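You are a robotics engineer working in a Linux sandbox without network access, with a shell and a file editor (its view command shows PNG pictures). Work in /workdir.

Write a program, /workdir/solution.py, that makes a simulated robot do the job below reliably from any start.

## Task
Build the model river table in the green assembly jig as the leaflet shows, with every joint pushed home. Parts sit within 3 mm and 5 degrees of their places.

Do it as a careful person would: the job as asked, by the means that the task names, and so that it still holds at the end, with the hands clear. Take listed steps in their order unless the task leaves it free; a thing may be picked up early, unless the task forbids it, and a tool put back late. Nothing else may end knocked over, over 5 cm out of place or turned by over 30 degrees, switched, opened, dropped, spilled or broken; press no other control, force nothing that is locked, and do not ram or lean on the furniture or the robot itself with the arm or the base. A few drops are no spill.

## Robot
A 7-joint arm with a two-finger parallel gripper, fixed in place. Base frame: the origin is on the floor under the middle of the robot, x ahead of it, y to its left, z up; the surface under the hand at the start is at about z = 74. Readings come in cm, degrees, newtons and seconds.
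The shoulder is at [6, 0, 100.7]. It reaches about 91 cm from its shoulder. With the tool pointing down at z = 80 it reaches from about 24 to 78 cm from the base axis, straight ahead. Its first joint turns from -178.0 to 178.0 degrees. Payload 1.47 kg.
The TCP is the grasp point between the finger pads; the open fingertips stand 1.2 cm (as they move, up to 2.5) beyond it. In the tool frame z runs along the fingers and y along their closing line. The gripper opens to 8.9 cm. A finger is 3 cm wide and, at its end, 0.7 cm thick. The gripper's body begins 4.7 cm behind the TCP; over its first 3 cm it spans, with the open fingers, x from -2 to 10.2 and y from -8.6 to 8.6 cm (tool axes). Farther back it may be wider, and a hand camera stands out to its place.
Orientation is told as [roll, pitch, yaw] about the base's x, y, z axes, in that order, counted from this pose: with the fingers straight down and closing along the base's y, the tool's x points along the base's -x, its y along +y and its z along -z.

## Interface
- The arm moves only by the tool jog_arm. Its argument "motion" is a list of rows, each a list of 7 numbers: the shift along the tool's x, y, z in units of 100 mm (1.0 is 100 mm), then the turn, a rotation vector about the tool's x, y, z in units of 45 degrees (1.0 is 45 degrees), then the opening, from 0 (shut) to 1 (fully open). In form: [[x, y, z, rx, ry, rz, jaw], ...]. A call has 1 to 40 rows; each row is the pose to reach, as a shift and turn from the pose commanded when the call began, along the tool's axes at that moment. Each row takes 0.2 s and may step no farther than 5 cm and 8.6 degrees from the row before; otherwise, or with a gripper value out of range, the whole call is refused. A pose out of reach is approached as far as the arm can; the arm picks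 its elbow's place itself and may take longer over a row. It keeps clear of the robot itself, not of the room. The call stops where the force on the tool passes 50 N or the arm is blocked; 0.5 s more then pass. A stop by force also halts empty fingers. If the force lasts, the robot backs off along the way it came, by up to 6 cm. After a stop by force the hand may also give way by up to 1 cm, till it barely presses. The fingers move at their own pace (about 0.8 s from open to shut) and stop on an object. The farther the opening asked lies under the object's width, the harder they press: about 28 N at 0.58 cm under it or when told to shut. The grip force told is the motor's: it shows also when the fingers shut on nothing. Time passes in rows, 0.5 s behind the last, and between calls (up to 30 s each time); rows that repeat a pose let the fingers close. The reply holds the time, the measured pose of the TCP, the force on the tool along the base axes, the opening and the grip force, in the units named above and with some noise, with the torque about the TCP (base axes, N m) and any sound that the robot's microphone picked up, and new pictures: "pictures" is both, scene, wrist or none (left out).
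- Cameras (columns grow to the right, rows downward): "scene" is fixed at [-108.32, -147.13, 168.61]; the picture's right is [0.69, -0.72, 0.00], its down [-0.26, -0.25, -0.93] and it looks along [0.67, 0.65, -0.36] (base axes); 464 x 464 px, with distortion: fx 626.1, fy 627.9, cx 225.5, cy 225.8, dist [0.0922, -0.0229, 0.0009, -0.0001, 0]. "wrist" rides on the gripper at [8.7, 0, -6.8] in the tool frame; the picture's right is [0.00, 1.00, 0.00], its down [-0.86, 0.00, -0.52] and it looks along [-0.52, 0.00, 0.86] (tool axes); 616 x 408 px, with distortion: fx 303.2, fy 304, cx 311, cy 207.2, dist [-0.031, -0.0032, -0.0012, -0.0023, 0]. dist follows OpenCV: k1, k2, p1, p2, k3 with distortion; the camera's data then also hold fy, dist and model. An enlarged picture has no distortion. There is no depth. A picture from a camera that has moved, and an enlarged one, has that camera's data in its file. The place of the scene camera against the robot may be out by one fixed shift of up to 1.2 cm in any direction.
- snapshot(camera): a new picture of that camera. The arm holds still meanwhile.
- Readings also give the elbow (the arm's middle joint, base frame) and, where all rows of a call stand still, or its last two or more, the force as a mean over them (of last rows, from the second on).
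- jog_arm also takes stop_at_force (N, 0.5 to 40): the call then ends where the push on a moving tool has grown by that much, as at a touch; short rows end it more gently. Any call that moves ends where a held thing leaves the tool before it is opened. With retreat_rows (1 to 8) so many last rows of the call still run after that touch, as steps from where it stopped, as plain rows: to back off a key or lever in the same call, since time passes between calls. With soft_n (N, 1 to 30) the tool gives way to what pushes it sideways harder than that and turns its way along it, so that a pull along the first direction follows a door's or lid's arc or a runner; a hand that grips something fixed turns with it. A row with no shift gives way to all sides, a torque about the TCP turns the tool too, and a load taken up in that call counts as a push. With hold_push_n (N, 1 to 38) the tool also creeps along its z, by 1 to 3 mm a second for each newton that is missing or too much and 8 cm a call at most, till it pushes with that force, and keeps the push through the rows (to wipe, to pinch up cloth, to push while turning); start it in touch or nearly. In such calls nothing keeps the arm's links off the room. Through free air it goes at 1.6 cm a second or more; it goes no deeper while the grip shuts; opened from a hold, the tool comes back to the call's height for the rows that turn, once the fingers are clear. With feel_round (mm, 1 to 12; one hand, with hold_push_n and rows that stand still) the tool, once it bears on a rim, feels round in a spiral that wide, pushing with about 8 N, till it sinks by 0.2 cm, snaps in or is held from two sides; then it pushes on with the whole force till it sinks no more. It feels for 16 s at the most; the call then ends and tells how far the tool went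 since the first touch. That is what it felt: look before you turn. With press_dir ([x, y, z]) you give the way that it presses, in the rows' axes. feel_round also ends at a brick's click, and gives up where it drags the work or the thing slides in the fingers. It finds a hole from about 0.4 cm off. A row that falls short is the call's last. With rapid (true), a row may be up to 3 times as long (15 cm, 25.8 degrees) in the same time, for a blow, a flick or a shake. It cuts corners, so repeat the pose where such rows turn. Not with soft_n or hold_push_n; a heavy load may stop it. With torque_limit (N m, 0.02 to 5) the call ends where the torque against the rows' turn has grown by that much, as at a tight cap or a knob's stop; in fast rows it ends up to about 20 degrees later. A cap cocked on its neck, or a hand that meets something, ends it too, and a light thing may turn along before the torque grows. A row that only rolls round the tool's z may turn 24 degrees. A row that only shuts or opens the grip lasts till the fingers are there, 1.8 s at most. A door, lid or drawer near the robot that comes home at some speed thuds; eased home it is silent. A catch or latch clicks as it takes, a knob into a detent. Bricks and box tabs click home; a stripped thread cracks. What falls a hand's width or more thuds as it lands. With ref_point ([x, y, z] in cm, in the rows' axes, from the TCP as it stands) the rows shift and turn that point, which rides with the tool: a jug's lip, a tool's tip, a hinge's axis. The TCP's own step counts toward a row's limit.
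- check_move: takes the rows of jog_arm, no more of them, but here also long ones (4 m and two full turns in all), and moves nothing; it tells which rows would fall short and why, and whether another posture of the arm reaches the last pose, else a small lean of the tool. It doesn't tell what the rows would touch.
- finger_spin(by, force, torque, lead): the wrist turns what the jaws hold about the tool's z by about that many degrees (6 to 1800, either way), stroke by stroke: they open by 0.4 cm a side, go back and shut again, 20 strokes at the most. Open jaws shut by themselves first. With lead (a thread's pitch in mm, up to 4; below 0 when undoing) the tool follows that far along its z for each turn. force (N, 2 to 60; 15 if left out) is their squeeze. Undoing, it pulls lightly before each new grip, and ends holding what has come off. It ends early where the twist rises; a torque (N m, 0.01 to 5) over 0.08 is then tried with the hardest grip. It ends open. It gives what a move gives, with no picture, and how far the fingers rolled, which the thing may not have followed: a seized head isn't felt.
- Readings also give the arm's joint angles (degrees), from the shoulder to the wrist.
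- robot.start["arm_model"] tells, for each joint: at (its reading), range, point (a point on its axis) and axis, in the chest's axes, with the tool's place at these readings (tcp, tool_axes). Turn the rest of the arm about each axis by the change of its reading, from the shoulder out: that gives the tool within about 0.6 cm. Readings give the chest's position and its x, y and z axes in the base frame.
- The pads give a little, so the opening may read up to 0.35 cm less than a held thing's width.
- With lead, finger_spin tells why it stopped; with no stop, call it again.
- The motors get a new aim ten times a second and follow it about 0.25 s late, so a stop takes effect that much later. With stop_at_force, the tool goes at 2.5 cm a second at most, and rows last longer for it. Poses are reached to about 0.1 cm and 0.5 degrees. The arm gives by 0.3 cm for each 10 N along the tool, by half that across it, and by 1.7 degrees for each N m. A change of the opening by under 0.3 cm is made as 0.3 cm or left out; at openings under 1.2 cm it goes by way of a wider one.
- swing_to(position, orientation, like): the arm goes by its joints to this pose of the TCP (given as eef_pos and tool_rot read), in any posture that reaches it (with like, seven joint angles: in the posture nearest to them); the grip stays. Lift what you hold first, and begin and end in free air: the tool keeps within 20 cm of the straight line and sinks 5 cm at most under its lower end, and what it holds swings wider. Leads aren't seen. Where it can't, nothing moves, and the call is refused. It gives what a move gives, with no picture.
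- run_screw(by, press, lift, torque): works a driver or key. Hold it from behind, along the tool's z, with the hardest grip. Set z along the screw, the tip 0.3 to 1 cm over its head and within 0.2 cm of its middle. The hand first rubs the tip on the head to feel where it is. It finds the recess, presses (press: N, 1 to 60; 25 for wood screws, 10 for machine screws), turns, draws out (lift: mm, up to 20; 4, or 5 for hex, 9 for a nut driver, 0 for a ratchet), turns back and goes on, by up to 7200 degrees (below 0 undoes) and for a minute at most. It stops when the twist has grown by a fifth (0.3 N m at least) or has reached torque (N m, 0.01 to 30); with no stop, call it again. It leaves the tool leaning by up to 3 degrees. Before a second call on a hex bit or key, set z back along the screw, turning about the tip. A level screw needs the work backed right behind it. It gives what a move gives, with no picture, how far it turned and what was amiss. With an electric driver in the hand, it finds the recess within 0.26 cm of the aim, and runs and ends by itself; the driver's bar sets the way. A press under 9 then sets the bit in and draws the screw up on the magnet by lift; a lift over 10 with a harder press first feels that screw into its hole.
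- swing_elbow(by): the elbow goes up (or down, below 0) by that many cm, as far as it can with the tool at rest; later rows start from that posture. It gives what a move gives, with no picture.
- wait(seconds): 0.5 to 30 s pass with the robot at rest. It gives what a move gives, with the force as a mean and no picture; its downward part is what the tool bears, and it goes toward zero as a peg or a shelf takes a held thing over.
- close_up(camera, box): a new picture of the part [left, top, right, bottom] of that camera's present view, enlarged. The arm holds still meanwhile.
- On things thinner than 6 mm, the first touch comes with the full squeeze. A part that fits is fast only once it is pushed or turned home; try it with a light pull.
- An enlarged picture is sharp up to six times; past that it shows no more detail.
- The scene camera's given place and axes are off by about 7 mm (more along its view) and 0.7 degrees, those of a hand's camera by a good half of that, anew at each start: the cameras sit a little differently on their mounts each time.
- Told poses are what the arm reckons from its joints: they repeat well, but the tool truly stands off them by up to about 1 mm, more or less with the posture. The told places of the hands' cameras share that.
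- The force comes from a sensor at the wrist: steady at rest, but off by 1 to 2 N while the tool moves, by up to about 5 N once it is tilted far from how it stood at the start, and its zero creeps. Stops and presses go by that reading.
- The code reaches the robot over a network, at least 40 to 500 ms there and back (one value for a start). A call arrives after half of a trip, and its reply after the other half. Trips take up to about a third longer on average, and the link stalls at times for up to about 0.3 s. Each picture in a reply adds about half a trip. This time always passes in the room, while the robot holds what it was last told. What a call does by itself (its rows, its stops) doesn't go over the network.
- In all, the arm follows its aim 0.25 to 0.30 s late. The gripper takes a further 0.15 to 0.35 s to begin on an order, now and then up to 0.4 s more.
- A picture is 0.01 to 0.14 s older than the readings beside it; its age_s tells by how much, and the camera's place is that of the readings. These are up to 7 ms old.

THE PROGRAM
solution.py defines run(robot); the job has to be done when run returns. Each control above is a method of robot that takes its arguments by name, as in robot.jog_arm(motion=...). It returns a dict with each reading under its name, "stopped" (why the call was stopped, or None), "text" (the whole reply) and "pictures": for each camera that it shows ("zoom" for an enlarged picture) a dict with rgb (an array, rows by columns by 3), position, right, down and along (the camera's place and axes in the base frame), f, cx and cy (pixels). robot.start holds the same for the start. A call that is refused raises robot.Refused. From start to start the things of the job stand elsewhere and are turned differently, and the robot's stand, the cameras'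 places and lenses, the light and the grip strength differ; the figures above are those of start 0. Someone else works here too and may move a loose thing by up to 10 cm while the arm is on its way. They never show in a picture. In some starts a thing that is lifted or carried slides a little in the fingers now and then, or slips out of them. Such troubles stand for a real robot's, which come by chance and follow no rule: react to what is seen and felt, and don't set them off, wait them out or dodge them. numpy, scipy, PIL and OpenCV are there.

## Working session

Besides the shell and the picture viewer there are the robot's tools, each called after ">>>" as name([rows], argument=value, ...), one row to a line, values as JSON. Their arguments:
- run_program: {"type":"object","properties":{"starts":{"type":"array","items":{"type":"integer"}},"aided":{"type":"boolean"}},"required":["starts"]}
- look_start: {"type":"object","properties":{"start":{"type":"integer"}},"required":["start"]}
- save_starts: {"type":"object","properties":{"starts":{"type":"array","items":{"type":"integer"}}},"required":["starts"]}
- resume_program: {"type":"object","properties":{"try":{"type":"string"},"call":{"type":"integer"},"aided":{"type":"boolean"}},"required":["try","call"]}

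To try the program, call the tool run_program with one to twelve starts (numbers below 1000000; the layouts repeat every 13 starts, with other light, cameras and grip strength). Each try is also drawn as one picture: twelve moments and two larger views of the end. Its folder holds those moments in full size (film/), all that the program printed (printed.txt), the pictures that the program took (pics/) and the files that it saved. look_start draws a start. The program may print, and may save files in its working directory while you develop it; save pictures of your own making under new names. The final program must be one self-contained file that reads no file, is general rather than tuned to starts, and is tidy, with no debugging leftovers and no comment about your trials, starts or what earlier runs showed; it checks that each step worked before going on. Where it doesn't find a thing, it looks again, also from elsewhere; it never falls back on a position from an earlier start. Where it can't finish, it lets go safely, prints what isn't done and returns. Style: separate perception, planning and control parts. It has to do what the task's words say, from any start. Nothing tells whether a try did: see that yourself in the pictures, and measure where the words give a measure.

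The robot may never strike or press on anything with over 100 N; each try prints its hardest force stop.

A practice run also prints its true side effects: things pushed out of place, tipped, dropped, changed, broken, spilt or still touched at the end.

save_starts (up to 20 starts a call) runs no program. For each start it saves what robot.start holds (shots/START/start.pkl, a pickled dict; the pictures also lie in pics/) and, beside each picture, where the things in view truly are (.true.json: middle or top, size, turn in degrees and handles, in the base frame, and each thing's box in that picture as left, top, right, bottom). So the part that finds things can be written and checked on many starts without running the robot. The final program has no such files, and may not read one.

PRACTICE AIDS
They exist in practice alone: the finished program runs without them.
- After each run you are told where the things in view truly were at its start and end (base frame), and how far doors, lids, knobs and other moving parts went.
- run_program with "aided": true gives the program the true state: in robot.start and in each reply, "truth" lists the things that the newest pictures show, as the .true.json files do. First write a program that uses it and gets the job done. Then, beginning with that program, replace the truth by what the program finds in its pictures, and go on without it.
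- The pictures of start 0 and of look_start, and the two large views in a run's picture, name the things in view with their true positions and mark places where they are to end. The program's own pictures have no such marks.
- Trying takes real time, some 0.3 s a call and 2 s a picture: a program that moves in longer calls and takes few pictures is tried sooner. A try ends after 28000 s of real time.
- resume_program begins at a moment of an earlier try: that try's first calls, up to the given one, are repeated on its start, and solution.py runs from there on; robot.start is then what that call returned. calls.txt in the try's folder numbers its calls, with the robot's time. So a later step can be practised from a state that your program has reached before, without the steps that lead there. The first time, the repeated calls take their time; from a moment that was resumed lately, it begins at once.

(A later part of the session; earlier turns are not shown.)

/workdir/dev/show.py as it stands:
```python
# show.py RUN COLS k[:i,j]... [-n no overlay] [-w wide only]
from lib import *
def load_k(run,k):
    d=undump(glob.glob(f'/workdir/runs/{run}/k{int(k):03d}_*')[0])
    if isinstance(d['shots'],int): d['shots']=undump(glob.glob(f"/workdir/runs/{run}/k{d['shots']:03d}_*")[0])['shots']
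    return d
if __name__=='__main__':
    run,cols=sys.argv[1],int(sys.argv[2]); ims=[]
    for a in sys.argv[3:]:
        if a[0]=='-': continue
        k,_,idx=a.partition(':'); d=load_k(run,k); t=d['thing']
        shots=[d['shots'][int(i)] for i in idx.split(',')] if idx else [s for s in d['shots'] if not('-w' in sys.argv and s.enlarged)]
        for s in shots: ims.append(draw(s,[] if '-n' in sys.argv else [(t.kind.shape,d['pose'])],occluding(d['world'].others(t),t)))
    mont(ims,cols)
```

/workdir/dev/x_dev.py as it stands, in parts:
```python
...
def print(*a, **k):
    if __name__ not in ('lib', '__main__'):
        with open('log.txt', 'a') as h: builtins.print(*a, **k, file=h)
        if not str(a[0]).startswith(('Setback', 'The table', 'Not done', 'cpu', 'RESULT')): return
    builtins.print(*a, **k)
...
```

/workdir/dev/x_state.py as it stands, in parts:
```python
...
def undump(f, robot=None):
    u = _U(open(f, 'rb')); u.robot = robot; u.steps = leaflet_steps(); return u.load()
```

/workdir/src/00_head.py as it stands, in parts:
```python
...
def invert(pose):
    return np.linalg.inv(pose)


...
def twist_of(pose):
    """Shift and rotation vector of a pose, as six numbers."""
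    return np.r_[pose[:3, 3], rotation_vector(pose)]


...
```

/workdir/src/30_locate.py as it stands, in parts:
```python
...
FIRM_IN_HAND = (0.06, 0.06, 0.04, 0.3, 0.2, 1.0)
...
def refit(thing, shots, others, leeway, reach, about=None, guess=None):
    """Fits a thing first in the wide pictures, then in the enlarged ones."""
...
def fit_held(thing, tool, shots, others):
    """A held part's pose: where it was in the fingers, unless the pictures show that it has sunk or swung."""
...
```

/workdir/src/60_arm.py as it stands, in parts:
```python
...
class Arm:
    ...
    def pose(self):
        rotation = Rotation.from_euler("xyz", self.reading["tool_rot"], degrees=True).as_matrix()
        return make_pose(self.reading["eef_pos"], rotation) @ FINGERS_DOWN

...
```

View /workdir/dev/a.png

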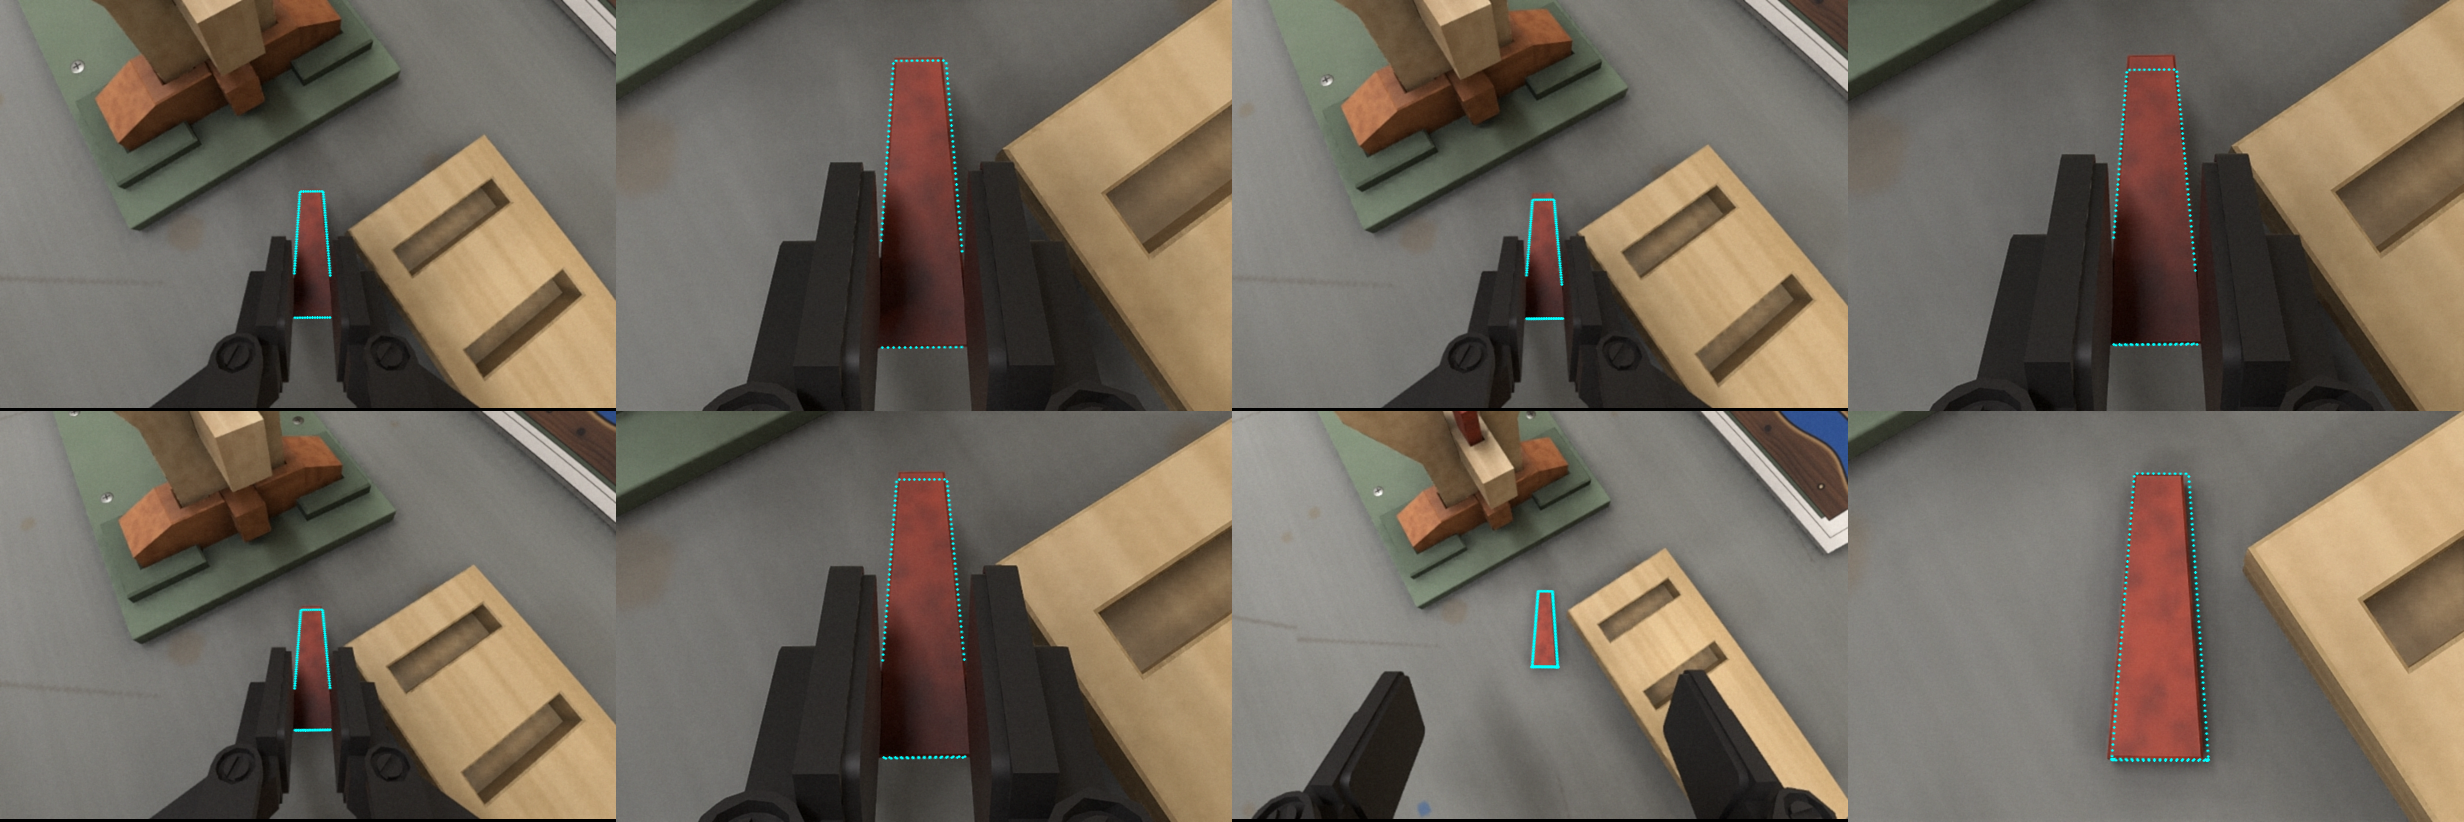

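```bash
cd /workdir/dev; cat > t.py <<'E'
from show import *
import os
files=sorted(glob.glob('/workdir/runs/03[89]*/k*_hold_*'))
for f in files[int(sys.argv[1])::2]:
    d=undump(f); t,w,shots=d['thing'],d['world'],d['shots']; tool=shots[0].tool; about=invert(t.pose)@tool
    ch=twist_of(invert(tool)@d['pose']@about)
    if np.linalg.norm(ch[:3])<0.17 and np.linalg.norm(ch[3:])<1.2: continue
    others=w.others(t)
    firm=refit(t,shots,others,FIRM_IN_HAND,0.2,about)
    fin=fit_held(t,tool,shots,others)
    print(f[14:-4].replace('_start',' ').replace('_hold_',' '),'firm %.2f %.2f'%(firm.support,firm.weakest),'final %.2f %.2f'%(fin.support,fin.weakest),twist_of(invert(tool)@fin.pose@about).round(2),flush=True)
E
(python3 t.py 0 > /tmp/o0 2>&1 & python3 t.py 1 > /tmp/o1 2>&1; wait); sort /tmp/o0 /tmp/o1 | tr -s ' '
```

```text
038 26/k014 leg firm 0.29 0.11 final 0.71 0.43 [-0.07 0.07 2.06 -0.5 -0.54 0.03]
038 26/k124 walnuthalf firm 0.56 0.29 final 0.92 0.84 [-0.42 0.01 0.2 -0.44 3.65 0.58]
038 29/k048 wedge firm 0.79 0.60 final 0.98 0.96 [-0.13 -0.01 0.11 0. -0.34 0.02]
038 30/k090 walnuthalf firm 0.67 0.21 final 0.82 0.62 [-0.22 0.05 0.02 -0.13 0.24 0.54]
038 30/k098 walnuthalf firm 0.06 0.04 final 0.58 0.17 [-0. -0.12 2.13 0.07 -0.01 2.03]
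038 32/k024 stretcher firm 0.86 0.26 final 0.94 0.67 [-0.16 -0.03 0.04 -0. 0.12 -0.04]
038 33/k086 walnuthalf firm 0.43 0.14 final 0.87 0.71 [-0.45 0.02 0.26 -0.05 3.94 0.05]
038 36/k065 bearer firm 0.72 0.65 final 0.72 0.65 [ 0.16 -0.03 0.07 -0.11 0.08 0.39]
038 37/k014 footrail firm 0.73 0.53 final 0.98 0.98 [ 0. 0. -0.19 0.01 -0.05 0. ]
038 37/k020 leg firm 0.46 0.23 final 0.74 0.39 [-0.01 -0.01 0.56 -0.08 0.05 0.15]
038 37/k058 wedge firm 0.60 0.43 final 0.81 0.19 [-0.36 -0.02 0.14 0.12 -2.2 -0.27]
038 37/k061 wedge firm 0.47 0.18 final 0.88 0.82 [ 0.2 -0.05 -0.3 -0.06 1.92 -0.15]
038 37/k064 wedge firm 0.34 0.14 final 0.71 0.63 [-0.01 0. -0.19 0.06 -0. 0.02]
038 37/k065 wedge firm 0.70 0.65 final 0.88 0.79 [ 0.17 0.06 -0.05 0.08 2.33 0.09]
038 37/k067 wedge firm 0.61 0.61 final 0.91 0.83 [ 0.1 0.09 -0.44 0.09 2.5 0.07]
038 37/k073 wedge firm 0.33 0.17 final 0.70 0.60 [-0.02 0.01 -0.18 0.03 -0.01 0.04]
038 37/k076 wedge firm 0.50 0.29 final 0.87 0.76 [ 0.19 0.07 -0.32 0.12 1.77 0.14]
039 31/k018 foot firm 0.89 0.84 final 0.89 0.84 [ 0.35 -0.12 0.09 -0.02 0.17 0.25]
039 31/k036 leg firm 0.39 0.15 final 0.52 0.26 [-0.22 0.28 0.17 -1.35 -1.73 3.33]
039 31/k037 leg firm 0.54 0.33 final 0.74 0.51 [ 0.14 -0.04 -0.02 -0.89 -1.82 -1.52]
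039 31/k078 wedge firm 0.61 0.54 final 0.93 0.29 [-0.76 0.01 0.57 -0.06 4.1 0.31]
039 37/k037 leg firm 0.38 0.18 final 0.71 0.43 [-0.05 -0.01 1.18 0.07 -0.64 0.1 ]
039 37/k056 wedge firm 0.26 0.21 final 0.84 0.82 [-0. 0. 0.31 -0.01 -0. -0.02]
039 37/k069 wedge firm 0.66 0.55 final 0.84 0.57 [ 0.07 -0.01 -0.13 0.02 1.41 0.01]
039 37/k099 bearer firm 0.48 0.15 final 0.65 0.53 [ 0. -0. 0.28 -0.04 -0.04 0. ]
039 37/k119 walnuthalf firm 0.58 0.33 final 0.91 0.81 [-0.36 0. 0.22 -0.42 3.09 0.34]
039 39/k048 wedge firm 0.60 0.58 final 0.87 0.74 [-0.11 -0.01 0.22 0.03 -0.65 -0. ]
039 40/k007 foot firm 0.85 0.53 final 0.90 0.86 [ 0.01 0.01 0.2 0.05 -0. 0.03]
039 40/k044 wedge firm 0.53 0.44 final 0.73 0.51 [-0.09 -0. 0.19 -0.03 -0.51 0.23]
039 40/k047 wedge firm 0.35 0.21 final 0.90 0.88 [ 0. 0.01 0.25 -0.03 0.01 -0.04]
039 40/k088 bearer firm 0.63 0.38 final 0.74 0.59 [ 0. -0. 0.24 -0. 0.19 0.02]
039 40/k102 walnuthalf firm 0.45 0.30 final 0.90 0.65 [-0.54 0.03 0.33 -0.02 3.92 0.07]
039 40/k114 river firm 0.43 0.19 final 0.90 0.79 [ 0.01 -0.01 0.63 -0.1 0.15 3.18]
039 41/k019 footrail firm 0.93 0.58 final 0.97 0.96 [-0.08 0.03 -0.17 -0. -0.77 -0.21]
039 42/k128 walnuthalf firm 0.57 0.15 final 0.96 0.90 [ 0.53 -0.02 0.2 0.02 -3.67 0.22]
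039 43/k011 foot firm 0.83 0.68 final 0.83 0.68 [ 0.09 0. 0.17 0.01 0.29 -0.02]
039 43/k023 leg firm 0.42 0.24 final 0.76 0.47 [ 0.02 -0.01 0.68 0.03 0.06 0.13]
039 43/k046 wedge firm 0.63 0.50 final 0.81 0.55 [-0.11 -0.04 0.16 0.07 -0.26 -0.1 ]
039 43/k050 wedge firm 0.66 0.53 final 0.86 0.19 [-0.13 -0.03 0.22 0.03 -1.04 0.18]
039 43/k066 wedge firm 0.64 0.56 final 0.91 0.18 [-0.2 -0.02 0.48 0.04 -4.1 -0.07]
039 43/k070 wedge firm 0.68 0.58 final 0.91 0.18 [-0.19 -0.02 0.46 0.1 -4.1 -0.41]
039 43/k074 wedge firm 0.65 0.52 final 0.91 0.18 [-0.26 -0.04 0.47 0.01 -4.15 0.35]
039 43/k078 wedge firm 0.69 0.52 final 0.91 0.18 [-0.26 -0.03 0.24 0.04 -0.51 0.06]
039 45/k082 wedge firm 0.61 0.25 final 0.97 0.86 [-0.29 0.01 0.52 0.06 -2.6 -0.16]
039 46/k003 foot firm 0.77 0.43 final 0.89 0.80 [ 0.01 0. 0.25 -0.07 0.12 0.03]
039 46/k020 leg firm 0.38 0.18 final 0.46 0.16 [-0.13 0. -0.12 -0.17 1.42 -0.6 ]
039 46/k022 leg firm 0.44 0.20 final 0.53 0.28 [-0.08 -0.04 -0.01 0.45 27.19 -0.23]
039 46/k023 leg firm 0.27 0.10 final 0.38 0.08 [ 0.11 0. 0.77 -0.2 -2.86 2.22]
039 46/k024 leg firm 0.16 0.03 final 0.35 0.10 [ 0.47 0.12 -0.05 -0.84 -19.19 3.78]
039 46/k060 leg firm 0.46 0.16 final 0.60 0.34 [ -0.07 0.01 -0.24 0.19 -11.7 -0.38]
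039 46/k061 leg firm 0.32 0.11 final 0.54 0.30 [-0.03 -0.03 -0.38 0.12 0.02 -0.18]
039 46/k142 bearer firm 0.50 0.18 final 0.68 0.53 [ 0.01 -0.01 0.43 0. 0.09 -0.03]
039 48/k011 footrail firm 0.66 0.40 final 0.89 0.71 [-0.12 -0.01 0.05 -0. 2.45 -0.06]
039 48/k019 leg firm 0.64 0.21 final 0.73 0.51 [ 0.06 -0.01 0.33 0.09 -0.16 -0.11]
039 48/k093 walnuthalf firm 0.35 0.20 final 0.88 0.49 [-0.67 0.01 0.6 -0.43 6.71 0. ]
039 48/k100 walnuthalf firm 0.74 0.46 final 0.90 0.77 [-0.06 -0.01 -0.03 -0.18 2.06 0.22]
039 48/k126 river firm 0.13 0.04 final 0.34 0.06 [ 0.63 0.05 -0.28 0.03 29.95 1.22]
039 48/k132 river firm 0.12 0.06 final 0.30 0.06 [ 0.81 0.14 0.29 -0.01 24.62 2.56]
039 48/k136 river firm 0.11 0.05 final 0.34 0.06 [ 0.76 0.02 -0.22 0.12 28.22 1.91]
039 49/k019 leg firm 0.36 0.17 final 0.76 0.36 [-0.07 -0.01 0.88 0.01 -0.76 0.37]
039 49/k068 wedge firm 0.69 0.59 final 0.87 0.59 [-0.08 -0.01 0.34 -0.02 -1.68 0.18]
```

```bash
cd /workdir; awk '/DROPPED river/{p=1} p' runs/039_start48/log.txt | grep -v '^loose\|inspect\|^\[c' | sed 's/  */ /g'| cut -c1-150 | head -40; cd dev; python3 show.py 039_start48 3 125:0 126:0 132:0
```

```text
RESULT DROPPED river at [53.01 24.43 96.22]
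Setback: the river slipped out of the fingers.
[k107] search river 6 [np.float32(0.86)] [0.75 0.75 0.75 0.73 0.73 0.54 0.25 0.23]
[k108] found [ 54.82 30.84 74.71 159.16 -83.99 0.18] [ 0. -0. -1.] 0.6 0.36
lean 0.0 [0.34 0.4 ] [0.56 0.42 0.21 0.06 0.04]
doubt wedge [ 0.2 -0.04 2.38 0.21 0.31 0.01] 0.44 0.13 2.5 [0.21 0.26 0.09 4.4 4.51 3.96]
doubt wedge [ 0.06 -0.13 2.83 -0.08 4.34 -0.48] 0.34 0.1 14.5 [0.12 0.14 0.04 3.2 2.38 2.7 ]
==== relocate river t 1746.1
[k121] sight river [-0.06 0.01 -0.1 -0.02 -0.11 -0.13] 0.83 0.67
clasp 36.8 6.06 [ 0.27 -0.61 -0.74] [-0.82 -0.16 -2.31]
at grip river 36.8 6.06 True [-0.03 0. -0.03 -0.06 0.2 0.28] 0.84 0.68 [-0.06 -0.04 0.26 -1.4 0.22 0.41]
shut 4.25 4.26 25.9 [-0.9, 0.4, -0.6]
[k122] hold [-0.05 0.07 0.01 -0.18 -0.1 0.02] 0.86 0.78
spot [ 53.95 29.35 89. -93.78 49.39 93.78]
stopped: stopped in row 13: the held thing left the tool; the commanded pose is now the measured one 0.04 0.27 [-0.8, -0.7, -0.2] 3.18
Setback: the river slipped out of the fingers.
[k123] search river 6 [np.float32(0.9)] [0.67 0.31 0.26 0.54 0.24 0.24 0.24 0.23]
[k124] found [ 59.46 30.52 74.69 141.38 -111.32 0.13] [ 0. -0. -1.] 0.57 0.3
==== relocate river t 1882.6
[k125] sight river [-0.17 0.03 -0.1 -0.01 -0.11 -0.21] 0.83 0.59
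clasp 38.0 6.26 [ 0.17 -0.65 -0.74] [-0.83 0.01 -2.31]
at grip river 38.0 6.26 True [-0.03 0.01 -0.03 -0.08 0.1 -0.24] 0.85 0.64 [-0.05 -0.07 0.25 -1.73 0.32 0.39]
shut 4.4 4.26 25.2 [-1.4, -0.5, 0.4]
[k126] hold [ 0.63 0.05 -0.28 0.03 29.95 1.22] 0.34 0.06
Setback: the river is not held well.
[k127] search river 6 [np.float32(0.97)] [0.71 0.71 0.71 0.71 0.31 0.28 0.25 0.43]
[k128] found [ 59.31 30.54 74.7 111.24 141.42 -0.04] [-0. 0. -1.] 0.55 0.41
==== drag river [3. 0.] [ 0. 0. -1.] t 2005.1
stopped: stopped in row 11: the force on the tool changed by as much as was asked; the commanded pose now lies on the row's line, as far along as the 
touch [-0.05 0.03 -0.13 -0. 0.1 0.1 ] [0.7, -0.5, 0.6]
dragged [ 0.01 0.06 -0.12 -0.1 0. 0. ] [-1.4, 0.1, 4.5]
[k129] search river 6 [np.float32(0.96)] [0.75 0.75 0.75 0.75 0.74 0.74 0.28 0.27]
[k130] found [ 61.82 30.63 74.72 -143.24 108.96 -0.26] [ 0. -0. -1.] 0.6 0.5
==== relocate river t 2108.6
[k131] sight river [-0.08 0.03 -0.08 -0.13 -0.12 -0.22] 0.84 0.68
clasp 38.0 6.26 [ 0.19 -0.64 -0.74] [-0.83 0.01 -2.31]
at grip river 38.0 6.26 True [ 0.01 -0.05 0.02 -0.07 -0.1 0.08] 0.86 0.56 [-0.01 -0.08 0.2 -1.89 -0.23 0.37]
shut 4.4 4.26 25.5 [-1.0, -0.2, -0.1]
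[k132] hold [ 0.81 0.14 0.29 -0.01 24.62 2.56] 0.3 0.06
Setback: the river is not held well.
```

View /workdir/dev/a.png

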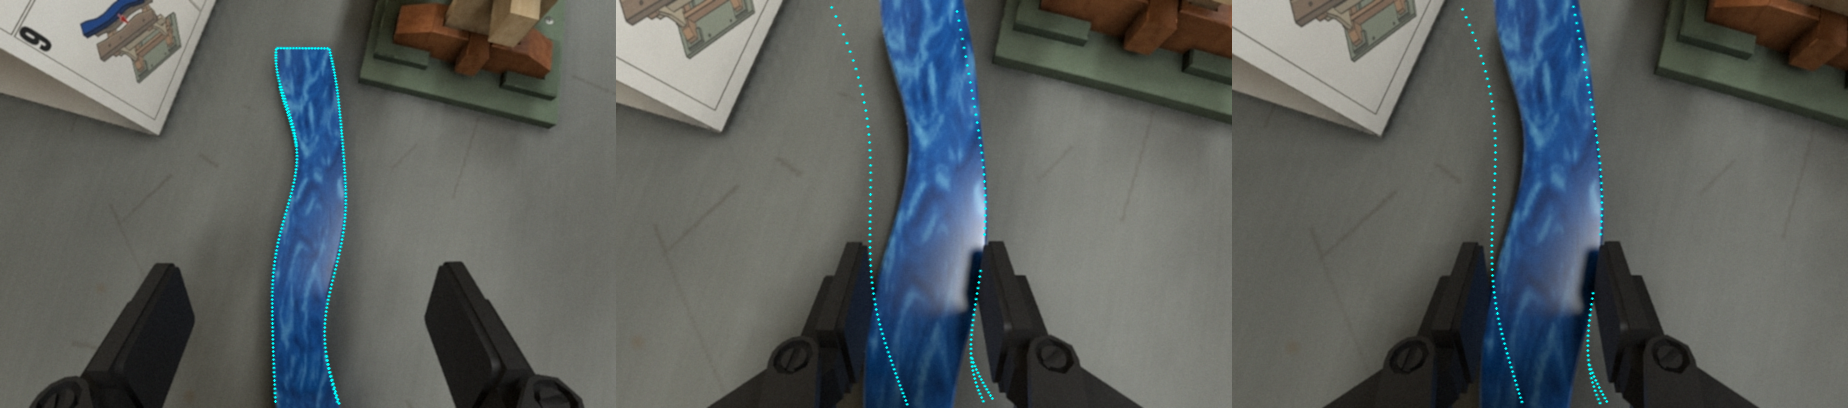

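```bash
cd /workdir; awk '/DROPPED leg/{p=1} p' runs/039_start45/log.txt | grep -v 'inspect\|^hover\|^stopped\|^trim\|^wedge\|^down\|^shut\|^spread\|^at grip\|hold\|^\[c' | sed 's/  */ /g'| cut -c1-130 | awk '/^loose/{if($(NF-3)>0.5)next} {print}' | head -70
```

```text
RESULT DROPPED leg at [62.28 29.53 84.32]
Setback: the leg slipped out of the fingers.
loose slotted block 0.05 0.02 303.9 0.55
[k18] search slotted block 6 [np.float32(0.87)] [0.32 0.26 0.16 0.15 0.14 0.05]
[k19] search leg 6 [np.float32(0.95)] [0.65 0.65 0.34 0.18 0.17 0.17 0.17 0.16]
[k20] found [ 55.11 38.33 80.32 0.02 0.1 109.75] [-0. 0. 1.] 0.74 0.53
loose leg 0.05 0.01 564.6 0.11
loose wedge 0.07 0.02 116.3 0.47
loose wedge 0.03 0.01 117.0 0.33
[k21] search slotted block 6 [np.float32(0.82)] [0.77 0.77 0.77 0.76 0.76 0.38 0.38 0.35]
[k22] found [ 62.12 40.85 74.77 177.31 31.01 -0.12] [-0. -0. -1.] 0.85 0.59
==== step 4 leg t 838.6
[k26] sight leg [ 0.13 -0.02 -0.01 -0.19 -0.57 -0.03] 0.73 0.66
Setback: the hand can't get at the leg.
loose wedge 0.0 0.0 0.0 0.0
[k32] search leg 6 [np.float32(0.63)] [0.69 0.69 0.24 0.15 0.13 0.22 0.33 0.12]
[k33] found [ 59.78 40.01 80.31 -0.05 0.08 -70.43] [-0. -0. 1.] 0.73 0.63
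==== step 3 leg t 1055.5
[k34] sight leg [ 0.13 0.05 -0.01 0.13 -0.74 0.07] 0.78 0.65
==== step 5 stretcher t 1157.5
[k40] sight stretcher [-0.04 -0.03 0.09 -0.04 0.09 -0.01] 0.97 0.84
Setback: the hand can't get at the wedge.
loose wedge 0.0 0.11 3.9 0.03
[k50] search wedge 6 [np.float32(0.79)] [0.72 0.65 0.64 0.59 0.5 0.48 0.33 0.33]
[k51] found [ 64.85 41.76 77.23 1.3 -0.01 -161.92] [-0.02 0. 1. ] 0.73 0.5
==== step 6 wedge t 1432.8
[k52] sight wedge [ 0.05 -0.02 0. -0.12 -0.05 1.01] 0.97 0.95
doubt wedge [-0.17 0.1 0.42 -0.35 -1.85 0.23] 0.58 0.36 26.6 [0.03 0.03 0.03 0.84 0.83 1.14]
pressed 0.48 -0.23 [-0.3, -0.6, 2.9]
pressed 0.16 0.04 [-0.2, -0.2, 2.7]
Setback: the hand can't get at the wedge.
[k65] search wedge 6 [np.float32(0.8)] [0.7 0.64 0.61 0.6 0. ]
[k66] found [ 69.01 43.26 77.21 0.79 -0.37 -161.75] [-0.01 0.01 1. ] 0.72 0.45
==== step 7 wedge t 1789.6
[k67] sight wedge [ 0.07 -0.06 0. -0.46 -0.06 0.08] 0.97 0.91
RESULT DROPPED wedge at [46.46 49.34 93.53]
Setback: the wedge slipped out of the fingers.
[k69] search wedge 6 [np.float32(0.8)] [0.81 0.8 0.8 0.55 0.54 0.54 0.54 0.33]
[k70] found [ 42.23 54.39 74.22 -89.35 -12.71 12.71] [-0. -1. -0.] 0.66 0.53
==== relocate wedge t 1988.1
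[k78] sight wedge [ 0.06 -0.11 -0.01 0.01 -1.24 -0.01] 0.89 0.83
clasp 10.83 4.33 [ 0.54 -0.4 -0.74] [-0.54 -2.76 4.65]
Setback: the fingers missed the wedge.
[k79] search wedge 6 [np.float32(0.8)] [0.87 0.87 0.61 0.37 0.34 0.23]
[k80] found [ 43.22 53.46 74.18 -89.18 -14.27 14.27] [-0. -1. -0.] 0.68 0.45
==== relocate wedge t 2144.4
[k81] sight wedge [ 0.01 -0.14 -0.08 0. -0.19 -0.01] 0.78 0.61
clasp 34.0 3.15 [ 0. 0. -1.] [-0. -2.36 2.6 ]
Setback: the wedge is not held well.
[k83] search wedge 6 [np.float32(0.8)] [0.84 0.58 0.36 0.22]
[k84] found [ 43.18 53.4 74.18 -89.21 -13.97 13.99] [-0. -1. -0.] 0.68 0.44
==== drag wedge [ 1.99 -0.21] [ 0. 0. -1.] t 2294.0
touch [-0.01 0. -0.07 0.2 -0. -0.2 ] [-0.8, -0.5, 0.8]
dragged [-0.11 -0.01 -0.05 0.2 -0. -0.2 ] [-2.7, 0.1, 5.1]
[k85] search wedge 6 [np.float32(0.8)] [0.82 0.82 0.58 0.34 0.33 0.26]
[k86] found [ 44.29 53.3 74.18 -89.2 -14.04 14.06] [-0. -1. -0.] 0.69 0.55
Setback: the hand can't get at the wedge.
Not done: fitting a wedge, fitting a bearer, fitting a bearer, fitting a walnut half, fitting a walnut half, fitting a river
cpu 306 MB 367
```

```bash
cd /workdir; awk '/step 6 wedge/{p=1} p' runs/039_start39/log.txt | grep -E 'wedge|^====|Setback|^pressed' | sed 's/  */ /g'| cut -c1-130 | head -50
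```

```text
==== step 6 wedge t 721.9
[k37] sight wedge [ 0.02 0.02 -0. 0.03 -0.11 -0.06] 0.93 0.81
at grip wedge 0.0 2.3 True [ 0.02 -0. -0.03 0.13 0.01 -0.14] 0.79 0.43 [ 0.01 0.07 -0.02 0.81 -0.07 0.19]
RESULT DROPPED wedge at [ 54.7 -16.88 94.22]
Setback: the wedge slipped out of the fingers.
loose wedge 0.69 0.47 86.3 0.11
[k39] search wedge 6 [np.float32(0.95)] [0.73 0.52 0.42 0.26 0.23 0.37 0.11]
==== relocate wedge t 873.5
doubt wedge [ 0.27 -0.4 -0.16 -1.55 -2.12 -3.28] 0.9 0.11
[k47] sight wedge [ 0.07 0.13 0.02 1.25 -0.67 -0.95] 0.67 0.45
at grip wedge 7.2 3.15 True [ 0.02 -0.03 0.02 -0.06 -0.13 -0.13] 0.88 0.69 [-0.03 -0.02 -0. -0.09 0.19 0.01]
Setback: the wedge is not held well.
loose wedge 0.65 0.43 87.6 0.02
[k49] search wedge 6 [np.float32(0.95)] [0.71 0.49 0.43 0.34 0.19 0.3 ]
==== relocate wedge t 1018.6
[k51] sight wedge [ 0.01 -0.02 0.06 0.37 0.06 0. ] 0.79 0.53
at grip wedge 7.2 3.15 True [ 0.03 -0.02 -0.03 0.06 -0.06 0.02] 0.87 0.78 [-0.07 0.02 -0.04 0.02 0.55 0.01]
==== step 6 wedge t 1075.0
[k54] sight wedge [-0.06 0.17 -0.01 0. -0.01 -1.09] 0.95 0.74
at grip wedge 0.0 2.3 True [ 0. -0. 0. 0.2 0.11 0.08] 0.95 0.79 [ 0.07 -0.02 -0.06 -0.07 -0.35 -0.27]
wedge over -0.08 0 [ 10.66 0.07 8.24 -4.86 -0.16 -179.74] [-0.8, 0.5, 0.6]
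wedge down True [ 10.65 0.06 5.3 -4.86 -0.16 -179.74] [-1.0, 0.9, 0.6]
doubt wedge [-0.07 -0.11 -0.58 -0.4 0.39 -2.13] 0.72 0.14 22.0 [0.07 0.02 0.03 0.42 1.72 1.55]
[k57] inspect wedge [ 0.05 0.11 -0.53 1.29 -0.33 0.15] 0.69 0.17 44.6 0.06
[k64] inspect wedge [ 0.05 0.05 -0.47 0.49 0.14 0.71] 0.72 0.58 23.3 0.02
==== step 7 wedge t 1205.1
[k65] sight wedge [ 0.02 0.07 -0. 0.5 -0.05 -1.67] 0.95 0.87
at grip wedge 0.0 2.3 True [-0.01 -0.01 -0.01 0.07 0.02 -0.03] 0.81 0.54 [ 0.01 -0.07 0. -0.77 0.05 -0.24]
wedge over -0.08 0 [-10.58 0.03 8.28 0.44 -3.64 0.29] [-1.3, 0.2, 0.5]
wedge down False [-10.56 0.09 5.56 0.44 -3.64 0.29] [-1.4, 0.2, 0.7]
wedge over -0.04 0 [-10.61 0.05 8.26 0.34 -3.34 0.38] [-1.3, 0.1, 0.5]
wedge down True [-10.65 0.01 5.23 0.34 -3.44 0.38] [-1.4, -0.3, 0.5]
doubt wedge [ 0.03 -0.08 0.5 -0.26 -0.11 0.4 ] 0.56 0.4 25.9 [0.03 0.03 0.03 0.81 0.9 1.05]
[k69] inspect wedge [-0.03 0.02 0.49 0.96 0.02 0.23] 0.66 0.37 55.6 0.02
pressed 0.49 -0.37 [-0.9, 0.1, 1.4]
[k70] inspect wedge [0.1 0.01 0.14 1.57 0.41 0.63] 0.49 0.3 24.2 0.04
[k77] inspect wedge [-0.05 0.06 -0.45 0.22 -0.02 0.77] 0.73 0.59 22.5 0.02
[k78] inspect wedge [0.1 0.05 0.01 0.73 0.78 0.13] 0.65 0.31 30.6 0.03
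==== step 8 bearer t 1398.0
==== step 9 bearer t 1483.8
[k93] inspect wedge [-0.04 0.06 -0.45 0.02 0.46 0.85] 0.65 0.34 19.8 0.02
[k94] inspect wedge [ 0.14 -0.02 -0.1 0.97 1.34 0.03] 0.67 0.25 24.9 0.03
==== step 10 walnut half t 1587.0
==== step 11 walnut half t 1691.8
==== step 12 river t 1788.8
Setback: the river slipped out of the fingers.
doubt wedge [ 0.04 -0.39 2.93 1.91 -0.11 -0.55] 0.18 0.03 12.8 [0.17 0.2 0.07 4.01 4.01 3.85]
[k119] inspect wedge [-0.1 0.13 -0.52 -0.01 0.11 1.73] 0.7 0.54 25.9 0.02
doubt wedge [ 0.37 0.18 2.92 -0.81 0.67 0.01] 0.23 0.07 16.0 [0.12 0.2 0.05 4.07 2.51 2.87]
[k120] inspect wedge [ 0.16 0.04 -0.1 -0.14 1.46 -1.05] 0.67 0.36 26.7 0.02
```

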